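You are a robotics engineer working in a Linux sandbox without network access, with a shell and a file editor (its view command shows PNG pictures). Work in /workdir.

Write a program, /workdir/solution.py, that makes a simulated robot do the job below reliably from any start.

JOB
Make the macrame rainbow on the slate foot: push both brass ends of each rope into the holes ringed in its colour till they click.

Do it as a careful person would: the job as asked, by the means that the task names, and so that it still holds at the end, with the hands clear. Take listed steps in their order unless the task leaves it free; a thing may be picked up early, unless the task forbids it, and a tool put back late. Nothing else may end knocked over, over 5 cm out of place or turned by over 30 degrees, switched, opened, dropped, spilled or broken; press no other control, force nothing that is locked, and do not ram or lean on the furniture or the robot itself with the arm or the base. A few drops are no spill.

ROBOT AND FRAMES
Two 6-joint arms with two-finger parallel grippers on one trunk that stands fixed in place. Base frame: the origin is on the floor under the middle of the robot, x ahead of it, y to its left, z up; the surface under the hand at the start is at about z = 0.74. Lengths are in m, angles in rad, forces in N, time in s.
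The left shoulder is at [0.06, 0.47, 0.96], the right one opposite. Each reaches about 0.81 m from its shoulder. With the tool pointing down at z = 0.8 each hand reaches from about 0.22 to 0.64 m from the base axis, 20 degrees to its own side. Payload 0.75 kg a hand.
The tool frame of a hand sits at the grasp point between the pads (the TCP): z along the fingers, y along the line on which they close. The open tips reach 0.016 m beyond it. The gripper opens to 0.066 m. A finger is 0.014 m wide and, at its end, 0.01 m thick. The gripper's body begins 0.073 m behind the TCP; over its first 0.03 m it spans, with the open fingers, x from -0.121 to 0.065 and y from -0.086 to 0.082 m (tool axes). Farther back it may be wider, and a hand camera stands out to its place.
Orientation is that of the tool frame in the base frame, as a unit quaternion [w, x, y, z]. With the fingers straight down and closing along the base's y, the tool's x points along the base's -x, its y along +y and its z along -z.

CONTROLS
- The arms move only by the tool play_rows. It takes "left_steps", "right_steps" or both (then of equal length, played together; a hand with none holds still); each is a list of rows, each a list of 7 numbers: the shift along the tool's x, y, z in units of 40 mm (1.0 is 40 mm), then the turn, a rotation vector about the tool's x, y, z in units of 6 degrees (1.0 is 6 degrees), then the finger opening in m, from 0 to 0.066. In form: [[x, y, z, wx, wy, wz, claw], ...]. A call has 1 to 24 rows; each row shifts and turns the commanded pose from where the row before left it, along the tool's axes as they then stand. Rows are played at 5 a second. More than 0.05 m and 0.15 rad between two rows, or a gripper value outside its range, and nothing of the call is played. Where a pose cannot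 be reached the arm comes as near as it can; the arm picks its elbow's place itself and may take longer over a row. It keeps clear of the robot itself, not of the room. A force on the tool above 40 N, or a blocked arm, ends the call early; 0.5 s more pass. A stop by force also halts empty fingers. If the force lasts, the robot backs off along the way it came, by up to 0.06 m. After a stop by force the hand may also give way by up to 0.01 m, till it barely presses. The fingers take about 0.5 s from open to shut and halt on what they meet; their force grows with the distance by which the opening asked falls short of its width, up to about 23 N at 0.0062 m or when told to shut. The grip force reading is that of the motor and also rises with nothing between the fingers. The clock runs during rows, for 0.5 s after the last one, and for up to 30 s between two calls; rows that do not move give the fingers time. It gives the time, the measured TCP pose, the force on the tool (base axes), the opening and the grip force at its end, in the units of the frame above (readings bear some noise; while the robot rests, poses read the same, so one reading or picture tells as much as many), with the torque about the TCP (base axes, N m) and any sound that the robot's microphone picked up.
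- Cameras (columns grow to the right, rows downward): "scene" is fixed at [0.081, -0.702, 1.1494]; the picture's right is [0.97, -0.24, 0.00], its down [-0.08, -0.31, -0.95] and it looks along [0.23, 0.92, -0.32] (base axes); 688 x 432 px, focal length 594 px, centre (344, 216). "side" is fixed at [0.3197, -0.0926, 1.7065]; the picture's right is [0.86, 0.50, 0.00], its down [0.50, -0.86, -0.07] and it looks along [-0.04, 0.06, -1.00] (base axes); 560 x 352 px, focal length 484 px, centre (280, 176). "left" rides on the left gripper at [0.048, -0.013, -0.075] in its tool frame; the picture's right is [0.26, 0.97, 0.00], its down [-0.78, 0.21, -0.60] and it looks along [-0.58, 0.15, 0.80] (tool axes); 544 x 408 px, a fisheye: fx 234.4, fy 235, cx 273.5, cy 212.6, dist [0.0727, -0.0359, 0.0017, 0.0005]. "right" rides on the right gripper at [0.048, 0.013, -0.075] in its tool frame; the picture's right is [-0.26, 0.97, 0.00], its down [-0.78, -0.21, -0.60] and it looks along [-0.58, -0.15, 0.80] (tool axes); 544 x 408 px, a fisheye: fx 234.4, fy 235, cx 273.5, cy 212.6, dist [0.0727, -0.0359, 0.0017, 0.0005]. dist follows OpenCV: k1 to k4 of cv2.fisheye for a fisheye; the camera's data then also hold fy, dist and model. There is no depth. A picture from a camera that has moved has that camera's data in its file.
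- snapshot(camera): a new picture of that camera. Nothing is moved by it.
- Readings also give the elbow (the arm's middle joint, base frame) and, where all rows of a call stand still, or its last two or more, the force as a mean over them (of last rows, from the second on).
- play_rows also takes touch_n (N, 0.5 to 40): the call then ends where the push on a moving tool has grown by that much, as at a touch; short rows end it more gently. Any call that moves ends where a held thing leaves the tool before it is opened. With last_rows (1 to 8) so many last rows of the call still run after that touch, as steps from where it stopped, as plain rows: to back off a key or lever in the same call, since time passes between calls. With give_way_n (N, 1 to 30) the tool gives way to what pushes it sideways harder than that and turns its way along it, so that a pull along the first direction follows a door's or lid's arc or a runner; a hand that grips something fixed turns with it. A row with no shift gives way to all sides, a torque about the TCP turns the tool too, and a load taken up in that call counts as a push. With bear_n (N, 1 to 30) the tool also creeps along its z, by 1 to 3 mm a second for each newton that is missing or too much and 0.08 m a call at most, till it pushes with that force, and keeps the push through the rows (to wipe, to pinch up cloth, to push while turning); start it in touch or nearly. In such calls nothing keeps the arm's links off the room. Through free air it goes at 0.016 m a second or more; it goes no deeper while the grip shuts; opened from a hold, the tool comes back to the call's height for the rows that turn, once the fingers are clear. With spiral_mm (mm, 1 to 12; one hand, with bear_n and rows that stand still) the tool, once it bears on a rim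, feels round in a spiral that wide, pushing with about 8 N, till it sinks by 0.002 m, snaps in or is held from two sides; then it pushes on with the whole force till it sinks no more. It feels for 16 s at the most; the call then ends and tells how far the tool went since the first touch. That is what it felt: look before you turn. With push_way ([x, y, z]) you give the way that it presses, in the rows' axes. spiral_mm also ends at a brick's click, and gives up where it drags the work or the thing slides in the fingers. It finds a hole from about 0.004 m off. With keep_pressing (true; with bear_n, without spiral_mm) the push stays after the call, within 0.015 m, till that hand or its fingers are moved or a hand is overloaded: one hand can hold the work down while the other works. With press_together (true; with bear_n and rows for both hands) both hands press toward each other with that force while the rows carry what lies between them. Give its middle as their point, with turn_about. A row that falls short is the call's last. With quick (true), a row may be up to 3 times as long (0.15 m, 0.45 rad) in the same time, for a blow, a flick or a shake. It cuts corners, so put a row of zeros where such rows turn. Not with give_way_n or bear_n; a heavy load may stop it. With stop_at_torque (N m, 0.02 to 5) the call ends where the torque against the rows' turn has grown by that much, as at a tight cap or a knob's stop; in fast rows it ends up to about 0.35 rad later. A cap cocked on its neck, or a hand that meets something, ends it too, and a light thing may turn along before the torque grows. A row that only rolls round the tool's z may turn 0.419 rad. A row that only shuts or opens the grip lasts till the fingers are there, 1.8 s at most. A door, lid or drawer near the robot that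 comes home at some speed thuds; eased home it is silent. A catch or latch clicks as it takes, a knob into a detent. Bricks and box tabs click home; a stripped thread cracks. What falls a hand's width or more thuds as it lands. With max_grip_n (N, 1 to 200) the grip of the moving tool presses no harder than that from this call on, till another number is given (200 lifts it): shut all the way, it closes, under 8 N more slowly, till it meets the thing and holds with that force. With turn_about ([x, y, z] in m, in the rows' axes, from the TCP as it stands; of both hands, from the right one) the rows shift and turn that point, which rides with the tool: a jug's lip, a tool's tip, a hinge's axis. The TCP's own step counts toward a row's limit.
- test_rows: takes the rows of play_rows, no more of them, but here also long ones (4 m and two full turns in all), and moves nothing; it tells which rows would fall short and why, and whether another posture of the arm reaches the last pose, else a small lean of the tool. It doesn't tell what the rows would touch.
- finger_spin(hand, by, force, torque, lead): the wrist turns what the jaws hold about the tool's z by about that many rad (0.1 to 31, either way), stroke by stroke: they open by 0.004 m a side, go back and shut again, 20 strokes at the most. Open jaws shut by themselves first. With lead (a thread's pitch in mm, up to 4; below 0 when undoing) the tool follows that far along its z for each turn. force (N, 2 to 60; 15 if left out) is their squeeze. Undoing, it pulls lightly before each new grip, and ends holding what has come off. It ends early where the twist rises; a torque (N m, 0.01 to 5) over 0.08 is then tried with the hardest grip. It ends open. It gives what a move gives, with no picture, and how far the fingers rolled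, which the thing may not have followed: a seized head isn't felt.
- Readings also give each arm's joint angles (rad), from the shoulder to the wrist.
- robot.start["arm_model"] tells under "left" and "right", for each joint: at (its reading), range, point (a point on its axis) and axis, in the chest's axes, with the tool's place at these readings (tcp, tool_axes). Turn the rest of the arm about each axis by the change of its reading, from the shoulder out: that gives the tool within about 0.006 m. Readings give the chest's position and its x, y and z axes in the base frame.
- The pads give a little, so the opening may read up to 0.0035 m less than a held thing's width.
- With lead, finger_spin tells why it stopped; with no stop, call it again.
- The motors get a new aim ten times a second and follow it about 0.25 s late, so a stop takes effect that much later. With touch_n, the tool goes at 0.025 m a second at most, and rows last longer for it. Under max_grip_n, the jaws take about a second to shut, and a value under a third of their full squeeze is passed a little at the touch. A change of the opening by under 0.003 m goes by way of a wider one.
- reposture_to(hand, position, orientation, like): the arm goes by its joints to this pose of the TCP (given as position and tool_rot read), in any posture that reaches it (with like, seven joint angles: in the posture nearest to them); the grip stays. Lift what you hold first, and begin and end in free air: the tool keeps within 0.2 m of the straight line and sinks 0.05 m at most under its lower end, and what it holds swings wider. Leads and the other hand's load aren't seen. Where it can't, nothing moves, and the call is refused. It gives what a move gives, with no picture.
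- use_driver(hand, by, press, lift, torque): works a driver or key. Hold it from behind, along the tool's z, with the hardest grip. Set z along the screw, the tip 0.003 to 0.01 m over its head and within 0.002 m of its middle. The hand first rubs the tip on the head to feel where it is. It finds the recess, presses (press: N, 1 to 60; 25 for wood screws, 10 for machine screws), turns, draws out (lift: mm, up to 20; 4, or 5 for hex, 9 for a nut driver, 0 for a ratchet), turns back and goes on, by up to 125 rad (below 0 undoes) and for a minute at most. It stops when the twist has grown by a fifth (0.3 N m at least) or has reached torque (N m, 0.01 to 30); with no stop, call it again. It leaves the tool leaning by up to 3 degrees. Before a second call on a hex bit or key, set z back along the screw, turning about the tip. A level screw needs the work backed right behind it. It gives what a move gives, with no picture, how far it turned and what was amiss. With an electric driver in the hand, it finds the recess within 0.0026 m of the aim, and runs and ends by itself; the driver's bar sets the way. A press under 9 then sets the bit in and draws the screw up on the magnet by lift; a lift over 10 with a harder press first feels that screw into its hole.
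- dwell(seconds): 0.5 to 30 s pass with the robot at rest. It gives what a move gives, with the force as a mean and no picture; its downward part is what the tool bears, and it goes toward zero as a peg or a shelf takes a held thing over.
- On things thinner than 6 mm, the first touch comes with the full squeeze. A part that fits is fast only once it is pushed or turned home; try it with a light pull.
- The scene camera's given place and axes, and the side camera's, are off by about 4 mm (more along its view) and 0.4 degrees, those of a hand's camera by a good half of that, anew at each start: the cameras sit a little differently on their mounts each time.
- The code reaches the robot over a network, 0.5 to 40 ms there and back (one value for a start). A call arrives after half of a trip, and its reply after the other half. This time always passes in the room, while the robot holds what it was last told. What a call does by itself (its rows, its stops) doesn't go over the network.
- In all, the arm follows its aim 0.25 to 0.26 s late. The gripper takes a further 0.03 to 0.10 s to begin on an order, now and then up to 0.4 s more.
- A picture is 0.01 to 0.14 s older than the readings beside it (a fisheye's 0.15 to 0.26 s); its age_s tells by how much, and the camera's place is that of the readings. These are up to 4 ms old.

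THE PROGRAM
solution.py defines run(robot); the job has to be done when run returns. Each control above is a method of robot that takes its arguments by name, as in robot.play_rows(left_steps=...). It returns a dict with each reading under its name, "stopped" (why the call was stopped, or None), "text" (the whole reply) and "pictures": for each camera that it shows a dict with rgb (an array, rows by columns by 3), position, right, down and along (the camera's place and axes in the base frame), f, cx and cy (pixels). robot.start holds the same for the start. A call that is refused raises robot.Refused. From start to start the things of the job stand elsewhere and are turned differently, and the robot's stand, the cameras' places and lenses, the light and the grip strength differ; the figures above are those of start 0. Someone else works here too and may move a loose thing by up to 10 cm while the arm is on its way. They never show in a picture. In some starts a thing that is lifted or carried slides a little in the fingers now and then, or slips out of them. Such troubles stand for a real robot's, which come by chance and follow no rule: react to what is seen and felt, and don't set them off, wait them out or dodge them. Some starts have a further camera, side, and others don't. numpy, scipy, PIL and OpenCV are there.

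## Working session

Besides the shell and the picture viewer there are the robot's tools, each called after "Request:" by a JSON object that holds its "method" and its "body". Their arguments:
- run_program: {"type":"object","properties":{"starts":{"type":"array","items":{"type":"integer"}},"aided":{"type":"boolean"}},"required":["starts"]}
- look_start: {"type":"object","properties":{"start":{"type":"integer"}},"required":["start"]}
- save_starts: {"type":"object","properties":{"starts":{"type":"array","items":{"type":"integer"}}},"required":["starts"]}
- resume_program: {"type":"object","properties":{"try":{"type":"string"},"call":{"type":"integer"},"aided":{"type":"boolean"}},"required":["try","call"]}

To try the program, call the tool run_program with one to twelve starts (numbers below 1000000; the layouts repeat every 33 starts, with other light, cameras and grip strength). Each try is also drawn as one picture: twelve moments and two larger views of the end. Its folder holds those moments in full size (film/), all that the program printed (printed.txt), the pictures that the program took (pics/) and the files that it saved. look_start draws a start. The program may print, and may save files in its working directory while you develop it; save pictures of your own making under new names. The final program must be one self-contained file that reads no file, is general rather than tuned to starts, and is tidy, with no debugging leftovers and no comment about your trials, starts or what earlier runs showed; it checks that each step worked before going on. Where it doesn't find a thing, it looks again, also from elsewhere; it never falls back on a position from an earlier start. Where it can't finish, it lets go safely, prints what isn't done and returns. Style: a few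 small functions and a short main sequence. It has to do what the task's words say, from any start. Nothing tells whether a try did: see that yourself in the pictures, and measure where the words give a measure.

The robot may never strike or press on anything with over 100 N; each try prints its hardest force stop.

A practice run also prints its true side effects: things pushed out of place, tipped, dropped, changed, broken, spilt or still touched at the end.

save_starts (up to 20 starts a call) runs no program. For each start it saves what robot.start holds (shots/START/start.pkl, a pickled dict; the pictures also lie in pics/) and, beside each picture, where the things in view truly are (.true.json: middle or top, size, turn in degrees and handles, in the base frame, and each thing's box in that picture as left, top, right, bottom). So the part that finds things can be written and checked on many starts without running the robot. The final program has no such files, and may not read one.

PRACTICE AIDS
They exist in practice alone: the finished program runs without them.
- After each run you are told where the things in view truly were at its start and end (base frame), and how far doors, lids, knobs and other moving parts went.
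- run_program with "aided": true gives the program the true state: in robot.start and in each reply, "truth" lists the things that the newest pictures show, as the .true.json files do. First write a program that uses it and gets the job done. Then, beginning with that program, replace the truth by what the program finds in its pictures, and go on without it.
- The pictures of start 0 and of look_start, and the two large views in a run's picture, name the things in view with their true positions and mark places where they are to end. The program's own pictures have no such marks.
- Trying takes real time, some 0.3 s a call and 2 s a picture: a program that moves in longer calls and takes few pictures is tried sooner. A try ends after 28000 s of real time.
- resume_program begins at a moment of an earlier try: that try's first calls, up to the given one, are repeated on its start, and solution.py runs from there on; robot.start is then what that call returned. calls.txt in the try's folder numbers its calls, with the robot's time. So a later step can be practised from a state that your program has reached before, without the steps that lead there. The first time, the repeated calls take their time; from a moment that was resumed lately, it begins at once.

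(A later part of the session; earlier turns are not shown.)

```bash
cd /workdir && cat src/p2.py
```

```text
# ---------------------------------------------------------------- the plugs

class Plug:
    def __init__(self, centre, axis, colour=None, score=0):
        self.centre, self.axis, self.colour, self.score = centre, unit(axis), colour, score

    def seen_from(self, frame):
        return Plug(to_local(frame, self.centre), self.axis @ frame[:3, :3], self.colour, self.score)

    def carried_by(self, frame):
        return self.seen_from(np.linalg.inv(frame))

    def tip(self):
        return self.centre + PIN_TIP * self.axis

    def frame(self, sideways):
        x = unit(np.cross(sideways, self.axis))
        return pose(self.centre, np.column_stack([x, np.cross(self.axis, x), self.axis]))

    def distance(self, points, behind=FERRULE_HALF):
        """How far points lie from the plug's centre line."""
        along = np.clip((points - self.centre) @ self.axis, -behind, PIN_TIP)
        return np.linalg.norm(points - self.centre - along[:, None] * self.axis, axis=1)


# Test points on a plug's silhouette, in mm: place along the axis, place sideways, bulge of an end
# face seen obliquely, and the outward normal (along, sideways). Ferrule, shoulders, pin, tip.
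SILHOUETTE = np.array([(t, s * 7.5, 0, 0, s) for t in (-10, 0, 10) for s in (-1, 1)]
                      + [(13, s * 5.8, 4.8, 1, 0) for s in (-1, 1)]
                      + [(23, s * 3, 0, 0, s) for s in (-1, 1)] + [(24, 0, 0, 1, 0)])


def match_plugs(view, colour, centres, axes, margin):
    """For guessed plugs: how well they fit, with a rope of this colour behind, and how much this view counts."""
    ray = unit(centres - view.pose[:3, 3])
    cosine = np.sum(axes * ray, 1)[:, None]
    sine, along = np.sqrt(1 - cosine ** 2), unit(axes - cosine * ray)
    origin = view.pixels(centres)
    steps = np.stack([view.pixels(centres + 0.01 * way) - view.pixels(centres - 0.01 * way)
                      for way in (along, np.cross(ray, along))], 1) / 20

    def at(image, t, w):
        return sample(image, origin[:, None] + np.stack(np.broadcast_arrays(t, w), -1) @ steps)

    t, w, bulge, normal_t, normal_w = SILHOUETTE.T
    t = t * sine + bulge * abs(cosine) + 3 * (w == 0)
    inner, outer = (at(view.goldness, t + m * normal_t, w + m * normal_w) for m in (-margin - 0.5, margin))
    edges = np.clip((inner - outer) / (0.5 * (inner - view.wood_level) + 0.1), 0.03, 1)
    pin = np.prod(edges[:, 8:], 1) ** (1 / 3)
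    body = at(view.like["yellow"], np.array([-9, -9, 0, 0, 9, 9]) * sine, np.tile([-4, 4], 3)).mean(1)
    fit = np.sqrt(pin * body) * (0.5 * edges[:, :6].mean(1) + 0.25 * edges[:, 6:8].mean(1) + 0.25 * pin)
    behind = -13 * sine - 7.5 * abs(cosine) - np.array([1, 1, 4, 4]) - margin
    rope = at(view.like[colour], behind, np.tile([-2.5, 2.5], 2)).mean(1)
    nearness = 0.2 / np.linalg.norm(centres - view.pose[:3, 3], axis=1)
    return fit, rope, (nearness * sine[:, 0] * at(view.like["anything"], t, w).mean(1) ** 2) ** 2


def score_plugs(views, colour, centres, axes, margin):
    """The views' joint vote on guessed plugs, with a slight preference for those that lie on the table."""
    fits, ropes, counts = np.swapaxes([match_plugs(view, colour, centres, axes, margin) for view in views], 0, 1)
    fit, rope = (np.sum(values * counts, 0) / (counts.sum(0) + 0.1) for values in (fits, ropes))
    lowest = centres[:, 2] - np.maximum(FERRULE_RADIUS * np.hypot(*axes.T[:2]) + FERRULE_HALF * abs(axes[:, 2]),
                                        -PIN_TIP * axes[:, 2])
    lying = np.exp(-((lowest - TABLE) / 0.003) ** 2 - (axes[:, 2] / 0.1) ** 2)
    return (fit * np.minimum(0.5 + 0.5 * rope, 2 * rope) * (1 + 0.06 * lying)
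            - 30 * np.maximum(TABLE - 0.001 - lowest, 0))


def score_plug(views, plug):
    return score_plugs(views, plug.colour, plug.centre[None], plug.axis[None], 1.5)[0]


def refine_plug(views, plug, spread=0.003):
    """Improve a guess by drawing ever tighter clouds of guesses round the best ones."""
    random = np.random.default_rng(0)
    cloud = np.r_[plug.centre, plug.axis] + random.normal(size=(400, 6)) * np.repeat([spread, 0.15], 3)
    for margin in (2.5, 2.5, 2, 2, 1.5, 1.5, 1.5, 1.5):
        cloud[:, 3:] = unit(cloud[:, 3:])
        best = cloud[np.argsort(-score_plugs(views, plug.colour, cloud[:, :3], cloud[:, 3:], margin))[:40]]
        cloud = random.multivariate_normal(best.mean(0), 1.5 * np.cov(best.T), 400)
    plug = Plug(best[:, :3].mean(0), best[:, 3:].mean(0), plug.colour)
    plug.score = score_plug(views, plug)
    return plug


def guess_plugs(views, colour):
    """Many rough guesses: golden places with a short golden stub on one side and the rope on the other."""
    cells = grid(np.arange(0.12, 0.68, 0.004), np.arange(-0.55, 0.25, 0.004), TABLE + np.arange(0.0075, 0.13, 0.006))
    golden = seen = 0
    for view in views:
        pixels = view.pixels(cells)
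        golden = golden + sample(cv2.blur(view.like["yellow"], (5, 5)), pixels)
        seen = seen + sample(view.like["anything"], pixels)
    cells = cells[(golden > 1.2) & (golden > 0.55 * seen)]
    number = np.arange(200)
    rise, angle = (number + 0.5) / 140 - 1, number * np.pi * (3 - np.sqrt(5))
    ways = np.c_[np.sqrt(1 - rise ** 2) * np.cos(angle), np.sqrt(1 - rise ** 2) * np.sin(angle), rise]
    hint = np.zeros((len(cells), len(ways)))
    for view in views:
        body, pin, beyond = (view.shows("yellow", cells[:, None] + t * ways) for t in (-0.006, 0.019, 0.034))
        hint += body * pin * (1 - beyond) * view.shows(colour, cells[:, None] - 0.022 * ways)
    cell, way = np.unravel_index(np.argsort(-hint, axis=None)[:30000], hint.shape)
    return cells[cell], ways[way]


def find_plugs(views, colour, least=0.5):
    """The plugs of one rope whose bare pins these views show, the surest first."""
    centres, axes = guess_plugs(views, colour)
    scores = score_plugs(views, colour, centres, axes, 3)
    plugs = []
    while len(scores) and scores.max() > 0.6 * least and len(plugs) < 12:
        best = scores.argmax()
        plugs.append(refine_plug(views, Plug(centres[best], axes[best], colour)))
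        scores[(np.linalg.norm(centres - centres[best], axis=1) < 0.014) & (axes @ axes[best] > 0.5)] = 0
    found = []
    for plug in sorted(plugs, key=lambda p: -p.score):
        if plug.score > least and all(np.linalg.norm(plug.centre - p.centre) > 0.014 for p in found):
            found.append(plug)
    return found


def plug_outline(plug):
    """The outline of a plug given in the camera's frame, seen from about its side."""
    side = unit(np.cross(plug.axis, plug.centre))
    near = np.cross(plug.axis, side)
    rows = []
    # Rims: place along the axis, radius, the end they face, and the angles at which they show.
    for t, radius, end, angles in ((PIN_TIP, 0.0018, 1, (-40, -15, 15, 40)),
                                   (FERRULE_HALF, 0.0068, 1, (-66, -56, -46, -38, 38, 46, 56, 66)),
                                   (-FERRULE_HALF, 0.0068, -1, (-75, -66, 66, 75))):
        middle = plug.centre + t * plug.axis
        bulge = end * np.sign(plug.axis @ middle) * near
        rows += [[middle + radius * (np.cos(a) * bulge + np.sin(a) * side), np.cos(a) * side - np.sin(a) * bulge,
                  -end * plug.axis] for a in np.radians(angles)]
    for radius, places in ((FERRULE_RADIUS, np.linspace(-0.0115, 0.0115, 20)), (PIN_RADIUS, np.linspace(0.016, 0.024, 5))):
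        rows += [[plug.centre + t * plug.axis + s * radius * side, plug.axis, -s * side] for t in places for s in (-1, 1)]
    points, along, inward = np.swapaxes(rows, 0, 1)
    return np.array([points, points + 1e-4 * along, points + 1e-3 * inward])


def measure_held(view, seat, guess):
    """The plug between the fingers, in the tool frame; its score is the share of its outline that fits."""
    def moved(x):
        return Plug(guess.centre * (1, 0, 1) + x[:3], turn((x[3], x[4], 0)) @ (guess.axis * (1, 0, 1)), guess.colour)

    materials = np.full(plug_outline(guess).shape[1], "brass")
    prior = np.diag(np.array([0.002, 0.0005, 0.002, 0.03, 0.12]) ** 2)
    options = []
    for slide, pitch in grid([0, -0.004, 0.004], [0, -0.14, 0.14]):
        start = np.r_[slide * guess.axis, 0, pitch]
        x, _, fits = fit_outline(view, lambda x: plug_outline(moved(start + x).seen_from(seat)), materials, prior, 8)
        options.append((fits.mean(), start + x))
    best = max(share for share, _ in options)
    plug = moved(np.median([x for share, x in options if share > best - 0.03], 0))
    plug.score = best
    return plug
```

```bash
cd /workdir && cat src/p3.py
```

```text
# ---------------------------------------------------------------- keeping clear

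def box_points(low, high):
    return grid(*(np.linspace(a, b, int((b - a) / 0.016) + 2) for a, b in zip(low, high)))


# The gripper's rail, camera, bracket and wrist motor, in the tool frame.
HAND_BODY = np.vstack([box_points(*box) for box in (
    ((-0.038, -0.08, -0.108), (0.028, 0.08, -0.073)), ((0.042, 0.002, -0.1), (0.065, 0.024, -0.08)),
    ((-0.121, -0.025, -0.135), (-0.06, 0.025, -0.09)), ((-0.04, -0.04, -0.23), (0.04, 0.04, -0.13)))])
CARD_SIZE = (0.049, 0.1, 0.126)  # half width, half length, height
SIGHT_LINE = unit(np.array([-0.12, -0.12, 1]))


def box_distance(points, half):
    beyond = abs(points) - half
    return np.linalg.norm(np.maximum(beyond, 0), axis=1) + np.minimum(beyond.max(1), 0)


def hand_points(opening):
    return np.vstack([finger_points(opening, -1), finger_points(opening, 1), HAND_BODY])


def find_card(views):
    """The pose of the folded card: its roof looks white, and the table shows all round it."""
    up, along, side = grid([0.06, 0.3, 0.55, 0.8], np.linspace(-0.094, 0.094, 5), [-1, 1]).T
    roof = np.c_[side * (1 - up) * (CARD_SIZE[0] - 0.003), along, up * CARD_SIZE[2]]
    skirt = np.vstack([grid([-0.06, 0.06], [-0.09, -0.03, 0.03, 0.09], [0]), grid([-0.04, 0.04], [-0.11, 0.11], [0])])
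    places = grid(np.arange(0.25, 0.68, 0.006), np.arange(-0.45, 0.45, 0.006), [TABLE])
    places = places[sum(view.shows("white", places + 0.02 * Z) - view.shows("wood", places + 0.02 * Z)
                        for view in views) > 0.5]
    best = (0.6, None)
    for yaw in np.radians(np.arange(-45, 46, 5)) if len(places) else ():
        axes = turn(Z * yaw)
        white, seen = (sum(view.shows(material, places[:, None] + roof @ axes.T) for view in views).sum(1)
                       for material in ("white", "anything"))
        table = np.max([view.shows("wood", places[:, None] + skirt @ axes.T) for view in views], 0).mean(1)
        match = white / (seen + 10) + 0.5 * table
        if match.max() > best[0]:
            best = (match.max(), pose(places[match.argmax()], axes))
    return best[1]


def find_ropes(views):
    """The places over the table that most views show as rope or brass, by colour; brass counts as yellow."""
    cells = grid(np.arange(0.14, 0.66, 0.004), np.arange(-0.5, 0.22, 0.004), TABLE + np.arange(0.006, 0.17, 0.005))
    votes = np.zeros((len(cells), 4), np.float32)
    for view in views:
        pixels = view.pixels(cells)
        votes += np.column_stack([sample(view.like[material], pixels) for material in (*HOLE_OFFSET, "anything")])
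        keep = votes[:, 3] - votes[:, :3].sum(1) < 1.5
        cells, votes = cells[keep], votes[keep]
    solid = votes[:, :3].sum(1) > np.maximum(0.72 * votes[:, 3], 1.5)
    return {colour: flattened(cells[solid & (votes[:, :3].argmax(1) == k)]) for k, colour in enumerate(HOLE_OFFSET)}


def flattened(cells):
    """Views from above make a lying rope look tall; drop the places just over it."""
    height = cells[:, 2] - TABLE
    lying = cKDTree(np.vstack([cells[height < 0.008, :2], np.zeros(2)]))
    return cells[(height < 0.013) | (height > 0.06) | (lying.query(cells[:, :2])[0] > 0.013)]


def curl(plug, cells):
    """Follow a lying rope from a plug. Positive if it turns left, or if the rest of it lies to the left."""
    cells = np.vstack([cells, [plug.centre] * 5]) @ (1, 1j, 0)
    path, ways = [plug.centre @ (1, 1j, 0)], [-unit(plug.axis * (1, 1, 0)) @ (1, 1j, 0)]
    turns, turned = np.linspace(-0.8, 0.8, 17), 0
    while len(path) < 25 and abs(turned) < 2.8:
        ahead = path[-1] + ways[-1] * np.exp(1j * turns) * np.array([[0.01], [0.02], [0.03]])
        off_rope = np.minimum(np.sort(abs(ahead[..., None] - cells))[..., :5].mean(-1), 0.01).sum(0)
        best = np.argmin(off_rope + 0.006 * abs(turns))
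        path, ways, turned = path + [ahead[0, best]], ways + [ways[-1] * np.exp(1j * turns[best])], turned + turns[best]
    offsets = (cells[:, None] - path[:12]) / ways[:12]
    leftward = offsets[np.arange(len(cells)), abs(offsets).argmin(1)].imag
    return turned / 2.8 * (abs(turned) > 2) + np.sign(leftward[abs(leftward) > 0.015]).sum() / (np.sum(abs(leftward) > 0.015) + 20)


class Room:
    """What the hand has to keep clear of: table, platform, foot, card and the plugs already seated."""

    def __init__(self, calibration):
        self.calibration, self.card = calibration, None
        self.seated = {colour: set() for colour in HOLE_OFFSET}

    def hole(self, colour, side):
        return to_world(self.calibration.foot(), side * HOLE_OFFSET[colour] * Y)

    def gaps(self, points):
        """Distances of points from the table, and from everything else."""
        on_foot = to_local(self.calibration.foot(), points)
        gaps = [box_distance(on_foot + FOOT_HALF[2] * Z, FOOT_HALF), box_distance(points - PLATFORM, PLATFORM_HALF)]
        if self.card is not None:
            x, y, z = abs(to_local(self.card, points)).T
            roof = (x * CARD_SIZE[2] + (z - CARD_SIZE[2]) * CARD_SIZE[0]) / np.hypot(CARD_SIZE[0], CARD_SIZE[2])
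            gaps.append(np.max([roof, y - CARD_SIZE[1], z - CARD_SIZE[2]], 0) - 0.008)
        for colour, sides in self.seated.items():
            for side in sides:
                x, y, z = (on_foot - side * HOLE_OFFSET[colour] * Y).T
                gaps.append(np.hypot(np.hypot(x, y), np.maximum(z - 0.035, 0)) - FERRULE_RADIUS)
        return points[:, 2] - TABLE, np.min(gaps, 0)

    def on_open_table(self, cells, height):
        return cells[(cells[:, 2] < TABLE + height) & (self.gaps(cells)[1] > 0.005)]

    def lying_part(self, cells):
        """The largest connected part of a rope's places that lies on the open table."""
        cells = self.on_open_table(cells, 0.013)
        if len(cells) < 20:
            raise Trouble("it was not found on the table")
        labels = fclusterdata(cells, 0.009, "distance")
        return cells[labels == np.bincount(labels).argmax()]

    def clearance(self, tools, opening):
        points = hand_points(opening)
        return min(np.min(self.gaps(to_world(tool, points))) for tool in tools)

    def leeway(self, tool, opening):
        """Like clearance, but also from the space that the arches take up."""
        points = to_world(tool, hand_points(opening))
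        arches = box_distance(to_local(self.calibration.foot(), points), np.array([0.02, 0.1, 0.14]))
        return min(np.min(self.gaps(points)), arches.min() if any(self.seated.values()) else 1)


# ---------------------------------------------------------------- the arm

class Trouble(Exception):
    """A step did not work; the hand lets go and the plug is tried afresh."""


def quaternion(tool):
    return np.roll(Rotation.from_matrix(tool[:3, :3]).as_quat(), 1).tolist()


def shifted(tool, shift):
    return pose(tool[:3, 3] + shift, tool[:3, :3])


def rows_between(start, end, opening, step=0.02):
    """Rows for play_rows that lead straight from one commanded pose to another."""
    shift, rotation = np.split(twist_between(start, end), 2)
    count = int(max(np.linalg.norm(shift) / step, np.linalg.norm(rotation) / 0.1)) + 1
    return [[*(shift @ turn(rotation * k / count) / count / 0.04), *(np.degrees(rotation) / count / 6), opening]
            for k in range(count)]


def strides(start, end, longest):
    return np.linspace(start, end, int(np.abs(end - start).max() / longest) + 2)[1:]


def park_left_hand(robot):
    w, *xyz = robot.start["left_tool_rot"]
    start = pose(robot.start["left_position"], Rotation.from_quat([*xyz, w]).as_matrix())
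    rows = rows_between(start, pose((0.3, 0.45, 1.1), start[:3, :3]), WIDE_OPEN, 0.035)
    robot.play_rows(left_steps=np.array(rows).tolist())


class Arm:
    """The right arm. Poses are true ones; commands and readings pass through the calibration.

    Each joint trails its command by its sag, and by its friction in the way it last moved.
    """
    FRICTION = np.array([4, 11, 7.5, 3, 3, 4.5]) / 1000
    NEAR_ENOUGH = np.array([0.7, 0.8, 1, 2, 2, 4]) / 1000

    def __init__(self, robot):
        self.robot, self.opening, self.heard = robot, WIDE_OPEN, ""
        self.read(robot.start)
        picture = robot.start["pictures"]["right"]
        axes = Rotation.from_matrix(np.column_stack([picture[way] for way in ("right", "down", "along")]))
        self.calibration = Calibration(np.linalg.solve(forward(self.q), pose(picture["position"], axes.as_matrix())))
        self.room = Room(self.calibration)
        self.command, self.sag, self.strain, self.friction = self.q, np.zeros(6), np.zeros(6), self.FRICTION

    def read(self, reply):
        """Take in a reply. The position is read more finely than the joints, so it refines them."""
        q = np.delete(reply["right_joint angles"], 2)
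        jacobian = slopes(lambda at: forward(at)[:3, 3], q)
        self.q = q + np.linalg.pinv(jacobian) @ (reply["right_position"] - forward(q)[:3, 3])
        self.width, self.force = reply["right_opening"], np.array(reply["right_ft_force"])
        self.heard += str(reply.get("heard") or "")
        return reply

    @property
    def tool(self):
        return self.calibration.hand(self.q)

    @property
    def wrist(self):
        return 1 if self.q[4] > 0 else -1

    def joints(self, tool):
        q = self.calibration.joints_for(tool, self.wrist)
        if q is None:
            raise Trouble("out of reach")
        return q

    def look(self):
        reply = self.robot.snapshot(camera="right")
        self.calibration.moved_to(self.q)
        view = View(reply["pictures"]["right"], self.tool, self.calibration.seat(), max(self.width, 0))
        if self.width > WIDE_OPEN - 0.001 and not self.calibration.seat_known():
            self.calibration.sight_fingers(view)
        self.calibration.track_foot(view)
        return view

    def aim(self, q):
        self.strain = np.clip(self.strain + (q - self.command) / self.friction, -1, 1)
        self.command = q

    def play(self, stops=(), still=2, step=0.02, **options):
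        """Lead the command straight through these joint angles, then rest."""
        rows = []
        for q in stops:
            rows += rows_between(forward(self.command), forward(q), self.opening, step)
            self.aim(q)
        rows += [[0, 0, 0, 0, 0, 0, self.opening]] * still
        for first in range(0, len(rows), 24):
            reply = self.robot.play_rows(right_steps=np.array(rows[first:first + 24], float).tolist(), **options)
            if self.read(reply)["stopped"] or "out of reach" in reply["text"]:
                self.relax()
                raise Trouble("the arm fell short: " + (reply["stopped"] or "out of reach"))

    def set_joints(self, q):
        tool = forward(q)
        reply = self.robot.reposture_to(hand="right", position=tool[:3, 3].tolist(), orientation=quaternion(tool),
                                        like=np.insert(q, 2, 0).tolist())
        self.aim(q)
        return self.read(reply)

    def relax(self):
        """Put the command where the arm is, which takes all load off the hand."""
        self.set_joints(self.q + self.sag)
        self.strain = np.zeros(6)

    def follow(self, path):
        """Pass through these joint angles in free air; by rows where a move by the joints is refused."""
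        for goal in path:
            goal = goal + self.sag + np.sign(goal - self.q) * self.friction
            for q in strides(self.command, goal, 1.2):
                try:
                    stopped = self.set_joints(q)["stopped"]
                except self.robot.Refused:
                    stopped = self.play(strides(self.command, q, 0.07), step=0.04)
                if stopped or np.abs(self.q - q).max() > 0.3:
                    self.relax()
                    raise Trouble("the arm fell short: " + (stopped or "it took another posture"))
        self.play(still=1)
        self.sag = self.command - self.q - self.strain * self.friction

    def grip(self, opening):
        self.opening = opening
        self.play(still=3)

    def glide(self, tool, step=0.02):
        """Move straight to a pose. Joints that turn back are first led across their friction."""
        miss = self.joints(tool) - self.q
        moving = abs(miss) > self.NEAR_ENOUGH
        taut = self.command + moving * (np.sign(miss) - self.strain) * self.friction
        self.play([taut, taut + moving * miss], step=step)

    def settle(self, tool, tolerance=0.0006):
        """Close in on a pose in free air, learning the friction from the joints that turn back."""
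        for attempt in range(7):
            before = self.strain
            self.glide(tool, 0.008)
            if attempt:
                short = (self.joints(tool) - self.q) * (self.strain - before) / 2
                self.friction = np.clip(self.friction + 0.3 * short, 0.5 * self.FRICTION, 1.7 * self.FRICTION)
            if np.linalg.norm(self.tool[:3, 3] - tool[:3, 3]) < tolerance:
                return

    def swing(self, tool, wrist, least_height=0):
        """Go to a pose by the joints: directly if the way is clear, else up, over and down."""
        goal = self.calibration.joints_for(tool, wrist) if wrist else None
        if goal is None:
            raise Trouble("out of reach")
        for room, inward, height in grid([0.027, 0.012], [0, 0.06], np.maximum([0, 0.95, 1.0, 1.06], least_height)):
            stops = [self.q, self.raised(self.tool, self.wrist, height, inward), self.raised(tool, wrist, height), goal]
            if all(q is not None for q in stops) and self.path_is_clear(stops, room):
                return self.follow([q for q, after in zip(stops[1:], stops[2:])
                                    if min(np.abs(q - after).max(), np.abs(q - self.q).max()) > 0.02] + [goal])
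        raise Trouble("no clear way for the hand")

    def raised(self, tool, wrist, height, inward=0):
        """Joints for this pose lifted to a height, drawn towards the shoulder as far as reach needs."""
        lift, way = max(height - tool[2, 3], 0) * Z, unit((SHOULDER - tool[:3, 3]) * (1, 1, 0))
        options = (self.calibration.joints_for(shifted(tool, lift + d * way), wrist) for d in np.arange(inward, 0.2, 0.02))
        return next((q for q in options if q is not None), None)

    def path_is_clear(self, stops, room):
        for first, second in zip(stops, stops[1:]):
            gaps = np.array([self.room.leeway(self.calibration.hand(q), self.width)
                             for q in [first, *strides(first, second, 0.06)]])
            if gaps.min() < min(gaps[0], gaps[-1], room) - 0.002:
                return False
        return True

    def choose_wrist(self, tools, wrists=(1, -1)):
        """The wrist's bend that reaches all these poses well, preferably the present one; or None."""
        options = []
        for wrist in wrists:
            path = [self.calibration.joints_for(tool, wrist) for tool in tools]
            reached = all(q is not None and abs(q[4]) > 0.25 and within_limits(q) for q in path)
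            if reached and np.ptp(path, axis=0).max() < 1.2:
                options.append((np.abs(path[0] - self.q).max() + 1.5 * (wrist != self.wrist) - 0.5 * wrist, wrist))
        return min(options)[1] if options else None

    def view_of(self, target, heading, tilt, distance):
        """Look at a place, leaning towards the shoulder as far as reach needs; None if the hand cannot get there."""
        for lean, back in grid(np.arange(0, 0.8, 0.1), [0, 0.05]):
            axes = turn(lean * unit(np.cross(target - SHOULDER, Z))) @ leaning(np.radians(heading), np.radians(tilt))
            tool = pose(target - axes @ (self.calibration.mount[:3, 3] + (distance + back) * SIGHT_LINE), axes)
            wrist = self.choose_wrist([tool])
            if wrist and self.room.leeway(tool, self.opening) > 0.03:
                self.swing(tool, wrist)
                return self.look()
        return None

    def views_of(self, target, sights):
        views = [self.view_of(np.asarray(target), *sight) for sight in sights]
        return [view for view in views if view]
```

```bash
cd /workdir && cat src/p4.py
```

```text
# ---------------------------------------------------------------- planning

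RELEASE_OPENING, APPROACH = 0.02, 0.06
Grasp = collections.namedtuple("Grasp", "cost plug tool opening wrist")


def ideal_hold(angle):
    """A plug in the tool frame, gripped behind the ferrule's middle, its pin at an angle to the fingers."""
    axis = np.array([np.sin(angle), 0, np.cos(angle)])
    return Plug(np.array([0.002, 0, 0.01]) + 0.0025 * axis, axis)


def holding(plug, sideways, held):
    """The tool pose that puts the held plug in another's place, the fingers closing along `sideways`."""
    return plug.frame(sideways) @ np.linalg.inv(held.frame(Y))


def drawn_back(tool, distance=APPROACH):
    return tool @ pose(-distance * Z)


def over_hole(hole, heading, held, height):
    return holding(Plug(hole + (height + PIN_TIP) * Z, -Z), turn(Z * heading) @ Y, held)


def headings(arm, hole, held):
    """The directions from which the hand can put the held plug in a hole, the best first."""
    options = []
    for off_square in np.radians(np.arange(-40, 41, 4)):
        heading = arm.calibration.x[-1] + off_square
        tools = [over_hole(hole, heading, held, height) for height in (-0.014, 0.02)]
        if arm.choose_wrist(tools):
            gap = arm.room.clearance(tools, RELEASE_OPENING)
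            stretch = np.linalg.norm(to_world(tools[0], -HAND * Z) - SHOULDER)
            if gap > 0.001:
                options.append((abs(off_square) + 200 * max(0.006 - gap, 0) + 30 * max(stretch - 0.575, 0), heading))
    return [heading for _, heading in sorted(options)]


def grasps(arm, plug, ropes, angles):
    """Ways to grip a plug, the best first: deep, with room for the hand, and with no rope under the fingers."""
    cells = np.vstack([*ropes.values(), np.zeros(3)])
    others = cKDTree(cells[plug.distance(cells, 0.03) > 0.0115])
    across = plug.frame(unit(np.cross(plug.axis, (0.1, 0.2, 1))))[:3, :3]
    options = []
    for opening in (0.021, 0.029):
        fingers = np.vstack([finger_points(opening, side) for side in (-1, 1)])
        for angle, roll in np.radians(grid(angles, np.arange(0, 360, 5))):
            tool = holding(plug, across @ (np.cos(roll), np.sin(roll), 0), ideal_hold(angle))
            shallow = max(TABLE + 0.0005 - to_world(tool, fingers)[:, 2].min(), 0) / max(-tool[2, 2], 0.15)
            way_in = [drawn_back(tool, shallow + back) for back in (0, 0.015, 0.035, APPROACH)]
            if tool[2, 2] > -0.15 or shallow > 0.0045 or not (wrist := arm.choose_wrist(way_in)):
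                continue
            tips, body = (np.vstack([to_world(t, points) for t in way_in]) for points in (fingers, HAND_BODY))
            gap = min(arm.room.gaps(tips)[1].min(), np.min(arm.room.gaps(body)) - 0.006)
            if gap > 0.001:
                on_tips, on_body = (np.maximum(0.005 - others.query(points, distance_upper_bound=0.01)[0], 0)
                                    for points in (tips, body))
                cost = (200 * shallow + 150 * max(0.008 - gap, 0) + 150 * on_tips.max() + 3 * on_tips.sum()
                        + 60 * on_body.max() + np.radians(max(angles)) - angle + 40 * (0.029 - opening))
                options.append(Grasp(cost, plug, way_in[0], opening, wrist))
    return sorted(options, key=lambda grasp: grasp.cost)


def leash_path(arm, start, end, held, rise):
    """Joint angles between two postures that lead the held plug on a level line and turn it little, or None."""
    def centre(q):
        return to_world(arm.calibration.hand(q), held.centre)

    path = np.array([start, *strides(start, end, 0.3)])
    places = np.linspace(centre(start), centre(end), len(path))
    places[:, 2] = places[:, 2].max() + rise
    for q, place in zip(path, places):
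        for _ in range(3):
            q[:3] += np.linalg.solve(slopes(centre, q)[:, :3], place - centre(q))
        if np.linalg.norm(place - centre(q)) > 0.002 or not within_limits(q) or q[2] < ELBOW_BEND + 0.2:
            return None
    tools = [arm.calibration.hand(q) for q in path]
    turns = [np.linalg.norm(twist_between(*pair)[3:]) for pair in [(tools[0], tools[-1]), *zip(tools, tools[1:])]]
    return path if sum(turns[1:]) < turns[0] + 0.7 and arm.room.clearance(tools, 0.015) > 0.004 else None


def plan_leash(arm, start, held):
    """For a plug whose rope is already fast: the way to its hole and the heading there, or None."""
    hole = arm.room.hole(held.colour, -min(arm.room.seated[held.colour]))
    for heading in headings(arm, hole, held)[:5]:
        tools = [over_hole(hole, heading, held, height) for height in (0.012, -0.014)]
        ends = [arm.calibration.joints_for(tools[0], wrist) for wrist in (1, -1) if arm.choose_wrist(tools, [wrist])]
        for end in sorted(ends, key=lambda q: np.abs(q - start).max()):
            for rise in (0.008, 0.025, 0.05):
                if (path := leash_path(arm, start, end, held, rise)) is not None:
                    return path, heading
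    return None


def plan_grasp(arm, plugs, ropes):
    """The best grasp of any of these plugs, or None; a second end must also get to its hole."""
    options = [grasp for plug in plugs for grasp in grasps(arm, plug, ropes, (46, 54, 62))[:20]]
    for grasp in sorted(options, key=lambda grasp: grasp.cost - 3 * grasp.plug.score):
        if not arm.room.seated[grasp.plug.colour]:
            return grasp
        for wrist in (grasp.wrist, -grasp.wrist):
            if arm.choose_wrist([drawn_back(grasp.tool), grasp.tool], [wrist]) and plan_leash(
                    arm, arm.calibration.joints_for(grasp.tool, wrist), grasp.plug.seen_from(grasp.tool)):
                return grasp._replace(wrist=wrist)
    return None


def first_that_drags(arm, options, shift):
    """The first of these grasps from which the hand can rise by the shift's z and then make it, with that shift."""
    for grasp in options:
        way = [shifted(grasp.tool, shift * (share, share, 1)) for share in np.linspace(0, 1, 8)]
        wrist = arm.choose_wrist([drawn_back(grasp.tool), *way, drawn_back(way[-1])])
        if wrist and arm.room.clearance(way, grasp.opening) > 0.004:
            return grasp._replace(wrist=wrist), shift
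    return None


def plan_rehang(arm, plugs, ropes):
    """Where to grip a rope that is fast at one end, and how to shift its other end to the front of the foot."""
    for plug in plugs:
        pieces = [Plug(plug.centre - back * plug.axis, plug.axis) for back in (0, 0.03, 0.045)]
        options = [grasp for piece in pieces for grasp in grasps(arm, piece, ropes, (70, 90, 110))[:8]]
        shift = to_world(arm.calibration.foot(), -(0.03 + HOLE_OFFSET[plug.colour] / 2) * X) - plug.centre
        shift[2] = max(FOOT_TOP - plug.tip()[2], 0) + 0.008
        if drag := first_that_drags(arm, sorted(options, key=lambda grasp: grasp.cost), shift):
            return drag
    return None


def rope_pieces(cells):
    """Short pieces of a rope on the table, each facing both ways, in the form of plugs."""
    pieces = []
    for near in sorted(cKDTree(cells).query_ball_point(cells, 0.015), key=len, reverse=True):
        centre = np.r_[cells[near, :2].mean(0), TABLE + FERRULE_RADIUS]
        if len(near) > 20 and all(np.linalg.norm(centre - piece.centre) > 0.025 for piece in pieces):
            axis = np.r_[np.linalg.svd(cells[near, :2] - centre[:2])[2][0], 0]
            pieces += [Plug(centre, axis), Plug(centre, -axis)]
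    return pieces


def plan_drag(arm, colour, plugs, ropes):
    """Where to grip a lying rope and how to shift it into the open, or None.

    The shift goes partly sideways and the grip leads it, which draws the two ends apart.
    """
    lying = arm.room.lying_part(ropes[colour])
    whole = np.vstack([lying[::10], *(plug.tip() for plug in plugs)])
    sideways = np.r_[np.linalg.svd(lying[:, :2] - lying[:, :2].mean(0), full_matrices=False)[2][1], 0]
    cells = np.vstack(list(ropes.values()))
    others = cKDTree(np.vstack([cells[cKDTree(whole).query(cells)[0] > 0.018], np.zeros(3)]))

    def crowding(shift):
        way = [whole + share * shift for share in (0, 0.25, 0.5, 0.75, 1)]
        gaps = [arm.room.gaps(points)[1].min() for points in way]
        apart = np.array([others.query(points)[0] for points in way])
        outside = np.maximum((0.3, -0.42) - way[-1].min(0)[:2], 0) + np.maximum(way[-1].max(0)[:2] - (0.44, 0.08), 0)
        return (0.15 * np.linalg.norm(shift) + outside.sum() + max(0.04 - abs(shift @ sideways), 0)
                + max(0.05 - gaps[-1], 0) + 5 * max(min(gaps[0], 0.02) - min(gaps), 0)
                + 3 * max(0.04 - apart[-1].min(), 0) + np.mean(apart[1:] < 0.015))

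    shifts = grid(np.arange(-0.2, 0.21, 0.02), np.arange(-0.32, 0.3, 0.02), [0])
    pieces = rope_pieces(lying) + [Plug(plug.centre, -plug.axis) for plug in plugs]
    options = [grasp for piece in pieces for grasp in grasps(arm, piece, ropes, (55, 90))[:2]]
    for shift in sorted(shifts[np.linalg.norm(shifts, axis=1) > 0.045], key=crowding)[:10]:
        lead = 4 * unit(shift) + 10 * sideways * np.sign(shift @ sideways)
        options.sort(key=lambda grasp: grasp.cost - grasp.plug.centre @ lead)
        if drag := first_that_drags(arm, options, shift + 0.008 * Z):
            return drag
    return None


# ---------------------------------------------------------------- the steps

# Ways to look at a rope: the hand's heading and tilt in degrees, and the camera's distance.
LYING_SIGHTS = ((0, -18, 0.24), (60, 20, 0.24), (70, -25, 0.24))
STANDING_SIGHTS = ((40, 40, 0.24), (0, 0, 0.3), (-15, 40, 0.24), (10, 60, 0.22))


def survey_foot(arm):
    """Find the foot and the card beside it."""
    views = []
    for x, y, heading, tilt in ((0.48, -0.08, 0, 12), (0.48, -0.2, 10, 25), (0.5, 0.05, 30, 30), (0.4, -0.1, 0, 0)):
        views += arm.views_of((x, y, TABLE), [(heading, tilt, 0.33)])
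        if arm.calibration.foot_known():
            beside = to_world(arm.calibration.foot(), 0.16 * Y - 0.03 * X)
            arm.room.card = find_card(views + arm.views_of(beside, [(20, 20, 0.3), (90, 20, 0.3)]))
            return
    raise Trouble("the foot was not found")


def survey_rope(arm, colour, attempt):
    """Views that show where a rope's loose ends are, roughly, and that place; it varies with the attempt."""
    if arm.room.seated[colour]:
        front, along = ((1, 0.3), (0.4, -1), (0.4, 1.2))[attempt % 3]
        return [], to_world(arm.calibration.foot(), HOLE_OFFSET[colour] * (along * min(arm.room.seated[colour]) * Y - front * X))
    x = (0.28, 0.33, 0.25)[attempt % 3]
    views = [view for y in (-0.05, -0.2, -0.35) for view in arm.views_of((x, y, TABLE), [(0, 0, 0.38)])]
    return views, np.mean(arm.room.lying_part(find_ropes(views)[colour]), 0)


def loose_ends(room, views, colour):
    plugs = [plug for plug in find_plugs(views, colour)
             if np.all(room.gaps(np.array([plug.centre, plug.tip()]))[1] > (0.003, -0.004))]
    return [plug for plug in plugs if plug.score > plugs[0].score - 0.15][:2 - len(room.seated[colour])]


def find_ends(arm, colour, attempt):
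    """A rope's loose ends and the views that show them; doubtful ones are looked at from closer by."""
    views, target = survey_rope(arm, colour, attempt)
    sights = np.array(STANDING_SIGHTS if arm.room.seated[colour] else LYING_SIGHTS) + ((0, 25, -20)[attempt % 3], 0, 0)
    views += arm.views_of(target, sights)
    plugs = loose_ends(arm.room, views, colour)
    if plugs and plugs[0].score < 0.75:
        views += arm.views_of(np.mean([plug.centre for plug in plugs], 0), sights[[0, 2]] + (20, 0, -0.05))
        plugs = loose_ends(arm.room, views, colour)
    return plugs, views


def close_on(arm, tool, opening):
    """Move in along the fingers, which may just meet the table, and shut them."""
    arm.opening = opening
    arm.settle(drawn_back(tool, 0.022), 0.0015)
    arm.glide(tool, 0.006)
    arm.relax()
    if np.linalg.norm(arm.tool[:3, 3] - tool[:3, 3]) > 0.007:
        raise Trouble("something is in the fingers' way")
    arm.grip(0)


def drag_clear(arm, grasp, shift):
    """Grip a rope, raise it a little and draw it to where its ends are easier to get at."""
    arm.swing(drawn_back(grasp.tool), grasp.wrist)
    close_on(arm, grasp.tool, grasp.opening)
    if arm.width < 0.006:
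        raise Trouble("the fingers missed the rope")
    for step in (shift * Z, shift):
        arm.glide(shifted(grasp.tool, step), 0.01)
    let_go(arm)


def pick_up(arm, grasp, views):
    """Look at the plug once more from close by and grip it. Returns it in the tool frame."""
    arm.swing(drawn_back(grasp.tool), grasp.wrist)
    close = arm.look()
    plug = refine_plug(views + [close], grasp.plug, 0.002)
    if score_plug([close], plug) < 0.45 or np.linalg.norm(plug.centre - grasp.plug.centre) > 0.006:
        raise Trouble("the plug is not where it was seen")
    tool = holding(plug, grasp.tool[:3, 1], grasp.plug.seen_from(grasp.tool))
    tool[2, 3] += max(TABLE + 0.0005 - to_world(tool, hand_points(grasp.opening))[:, 2].min(), 0)
    close_on(arm, tool, grasp.opening)
    if not 0.0125 < arm.width < 0.0165:
        raise Trouble("the fingers did not close on the ferrule")
    return check_hold(arm, plug.seen_from(arm.tool))


def check_hold(arm, held, view=None):
    """Look, and measure the plug between the fingers anew."""
    view = view or arm.look()
    if arm.width < 0.0125:
        raise Trouble("the plug slipped out of the fingers")
    return measure_held(view, arm.calibration.seat(), held)


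def hanging_side(arm, held):
    """Let a short rope hang in front of the foot and see to which side it arches, 1 for the left."""
    hanging = over_hole(to_world(arm.calibration.foot(), -0.1 * X), arm.calibration.x[-1], held, 0.18)
    arm.swing(hanging, arm.choose_wrist([hanging]), least_height=1.0)
    view = arm.look()
    beside = grid([0], np.linspace(0.02, 0.08, 30), np.linspace(-0.06, 0.06, 30)) @ arm.calibration.foot()[:3, :3].T
    places = {side: to_world(arm.tool, held.centre) + side * beside for side in (1, -1)}
    return max(places, key=lambda side: np.sum([view.shows(m, places[side]) for m in (held.colour, "yellow")]))


def carry_first(arm, held, side):
    """Bring a plug upright to its hole, low from the front, so that the other end trails in front of the foot."""
    options = headings(arm, arm.room.hole(held.colour, side), held)
    if not options:
        raise Trouble("the hole is out of reach")

    def over(height, place=(0, 0, 0)):
        hole = arm.room.hole(held.colour, side) + arm.calibration.foot()[:3, :3] @ place
        return over_hole(hole, options[0], held, height)

    def awkwardness(place):
        tools = [*strides(over(top, place), over(0.008, place), 0.02), *strides(over(0.008, place), over(0.008), 0.02)]
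        return (max(0.008 - arm.room.clearance(tools[:-1], 0.015), 0) + 0.03 * np.linalg.norm(place - wanted)
                + (arm.choose_wrist([over(top, place), *tools]) is None))

    top, wanted = 0.04 + 2 * HOLE_OFFSET[held.colour], -(0.05 + HOLE_OFFSET[held.colour]) * X
    front = min(wanted + grid([0, 0.025, 0.05], -side * np.arange(0, 0.1, 0.02), [0]), key=awkwardness)
    arm.swing(over(top, front), arm.choose_wrist([over(top, front), over(0.008, front), over(0.008)]), arm.tool[2, 3])
    arm.glide(over(0.02, front))
    held = check_hold(arm, held)
    arm.glide(over(0.008, front * 0.7), 0.012)
    arm.glide(over(0.008), 0.012)
    return options[0]


def carry_second(arm, held):
    plan = plan_leash(arm, arm.q, held)
    if plan is None:
        raise Trouble("no way to the hole")
    arm.follow(plan[0])
    return plan[1]


def pin_depth(arm, held):
    return FOOT_TOP - to_world(arm.tool, held.tip())[2]


def enter_hole(arm, held, side, heading, probe):
    """Hover over the hole, a little beyond or short of it by `probe`, and lower the pin gently."""
    for _ in range(3):
        goal = over_hole(arm.room.hole(held.colour, side) + probe * turn(Z * heading) @ X, heading, held, 0.003)
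        miss = to_world(arm.tool, held.tip()) - to_world(goal, held.tip())
        if np.linalg.norm(miss * (1, 1, 0.4)) < 0.0012:
            break
        arm.settle(goal)
        held = check_hold(arm, held)
    for depth in (0.003, 0.006, 0.009, 0.009):
        arm.glide(shifted(goal, -depth * Z), 0.003)
    return held


def press(arm, held):
    """Press the pin down, rocking it if it sticks, then pull lightly. True if it clicked and holds."""
    for rock in (0, 5, -10, 10, -5):
        rows = [[0, 0, 0, 0, rock / 6 / 8 * (k < 8), 0, 0] for k in range(24)]
        arm.read(arm.robot.play_rows(right_steps=rows, bear_n=20, give_way_n=1, push_way=(-arm.tool[2, :3]).tolist(),
                                     turn_about=held.tip().tolist()))
        if "snap" in arm.heard:
            break
    arm.relax()
    arm.calibration.doubt_foot(0.002)
    pulled = shifted(arm.tool, 0.007 * Z)
    for _ in range(2):
        arm.glide(pulled, 0.004)
    arm.relax()
    return "snap" in arm.heard and pin_depth(arm, held) > 0.01


def push_home(arm, held, side, heading):
    for probe in (-0.001, -0.0035, 0.0015, -0.001, -0.006, 0.004):
        arm.heard = ""
        held = enter_hole(arm, held, side, heading, probe)
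        if pin_depth(arm, held) > 0.003 and press(arm, held):
            arm.room.seated[held.colour].add(side)
            return let_go(arm)
        arm.relax()
        for _ in range(2):
            arm.glide(shifted(arm.tool, (pin_depth(arm, held) + 0.007) * Z), 0.004)
        held = check_hold(arm, held)
    raise Trouble("the pin did not go home")


def let_go(arm):
    """Open a little, back away, and open wide."""
    arm.grip(min(max(RELEASE_OPENING, arm.width + 0.004, arm.opening), WIDE_OPEN))
    arm.glide(drawn_back(arm.tool, 0.035), 0.008)
    arm.glide(shifted(drawn_back(arm.tool, 0.05), 0.02 * Z))
    arm.grip(WIDE_OPEN)


def set_down(arm):
    """Lower what the hand holds to the table, clear of the foot."""
    points = np.vstack([hand_points(RELEASE_OPENING), ideal_hold(np.radians(54)).tip()])
    for back in np.arange(0, 0.15, 0.02):
        above_table = shifted(arm.tool, -back * arm.calibration.foot()[:3, 0])
        drop = arm.room.gaps(to_world(above_table, points))[0].min() - 0.008
        if drop < 0.01 or all(arm.room.gaps(to_world(above_table, points) - share * drop * Z)[1].min() > 0.008
                              for share in (0, 0.5, 1)):
            break
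    if drop >= 0.01:
        for tool in (shifted(arm.tool, 0.015 * Z), shifted(above_table, 0.015 * Z), shifted(above_table, -drop * Z)):
            arm.glide(tool, 0.01)


def recover(arm):
    """After a step went wrong: take the load off the hand, put down what it holds and let go."""
    for step in (Arm.relax, set_down, let_go, let_go):
        if arm.opening < WIDE_OPEN and (step is not set_down or arm.opening < 0.006 < arm.width):
            with contextlib.suppress(Trouble, arm.robot.Refused):
                step(arm)


def choose_grasp(arm, colour, attempt):
    """A grasp of a loose end, with the views and the ropes; a rope whose ends are hard to get at is shifted first."""
    fast = bool(arm.room.seated[colour])
    for good_enough in (3.5, np.inf) if fast else (0.6 if attempt % 3 else 1.5, 2, np.inf):
        plugs, views = find_ends(arm, colour, attempt)
        ropes = find_ropes(views)
        grasp = plan_grasp(arm, plugs, ropes)
        if grasp and grasp.cost < good_enough or good_enough == np.inf:
            break
        drag = plan_rehang(arm, plugs, ropes) if fast else plan_drag(arm, colour, plugs, ropes)
        if drag is None:
            break
        drag_clear(arm, *drag)
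    if grasp is None:
        raise Trouble("no loose end can be gripped")
    return grasp, views, ropes


def plug_one_end(arm, colour, attempt):
    grasp, views, ropes = choose_grasp(arm, colour, attempt)
    held = pick_up(arm, grasp, views)
    if arm.room.seated[colour]:
        side, heading = -min(arm.room.seated[colour]), carry_second(arm, held)
    else:
        arm.glide(shifted(arm.tool, 0.04 * Z), 0.01)
        held = check_hold(arm, held)
        # The rope must arch towards its other hole. The long red one flops when it hangs, but lay as it arches.
        if colour == "red":
            side = -1 if curl(grasp.plug, arm.room.on_open_table(ropes[colour], 0.03)) > 0 else 1
            arm.follow([arm.raised(arm.tool, arm.wrist, 1.0)])
        else:
            side = -hanging_side(arm, held)
        heading = carry_first(arm, held, side)
    push_home(arm, check_hold(arm, held), side, heading)


def inspect(arm):
    """Look at the rainbow, and strike off any end whose rope does not rise from its hole."""
    views = arm.views_of(arm.calibration.foot()[:3, 3], [(20, 45, 0.26), (-10, 45, 0.26)])
    for colour, sides in arm.room.seated.items():
        for side in list(sides):
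            rising = arm.room.hole(colour, side) + grid([0], [-0.003, 0, 0.003], [0.031, 0.035, 0.039])
            if views and max(view.shows(colour, rising).mean() for view in views) < 0.3:
                sides.remove(side)
                raise Trouble(f"an end of the {colour} rope has come out")


def run(robot):
    park_left_hand(robot)
    arm = Arm(robot)
    arm.look()
    failures = collections.Counter()
    while jobs := [(c, len(sides)) for c, sides in arm.room.seated.items() if len(sides) < 2 and failures[c, len(sides)] < 9]:
        colour = jobs[0][0]
        try:
            if arm.room.card is None:
                survey_foot(arm)
            plug_one_end(arm, colour, failures[jobs[0]])
            if len(arm.room.seated[colour]) == 2:
                inspect(arm)
        except (Trouble, robot.Refused) as trouble:
            print(f"{colour} rope: {trouble}")
            failures[jobs[0]] += 1
            recover(arm)
    for colour, sides in arm.room.seated.items():
        if len(sides) < 2:
            print(f"Not done: {2 - len(sides)} end(s) of the {colour} rope are not plugged in.")
```

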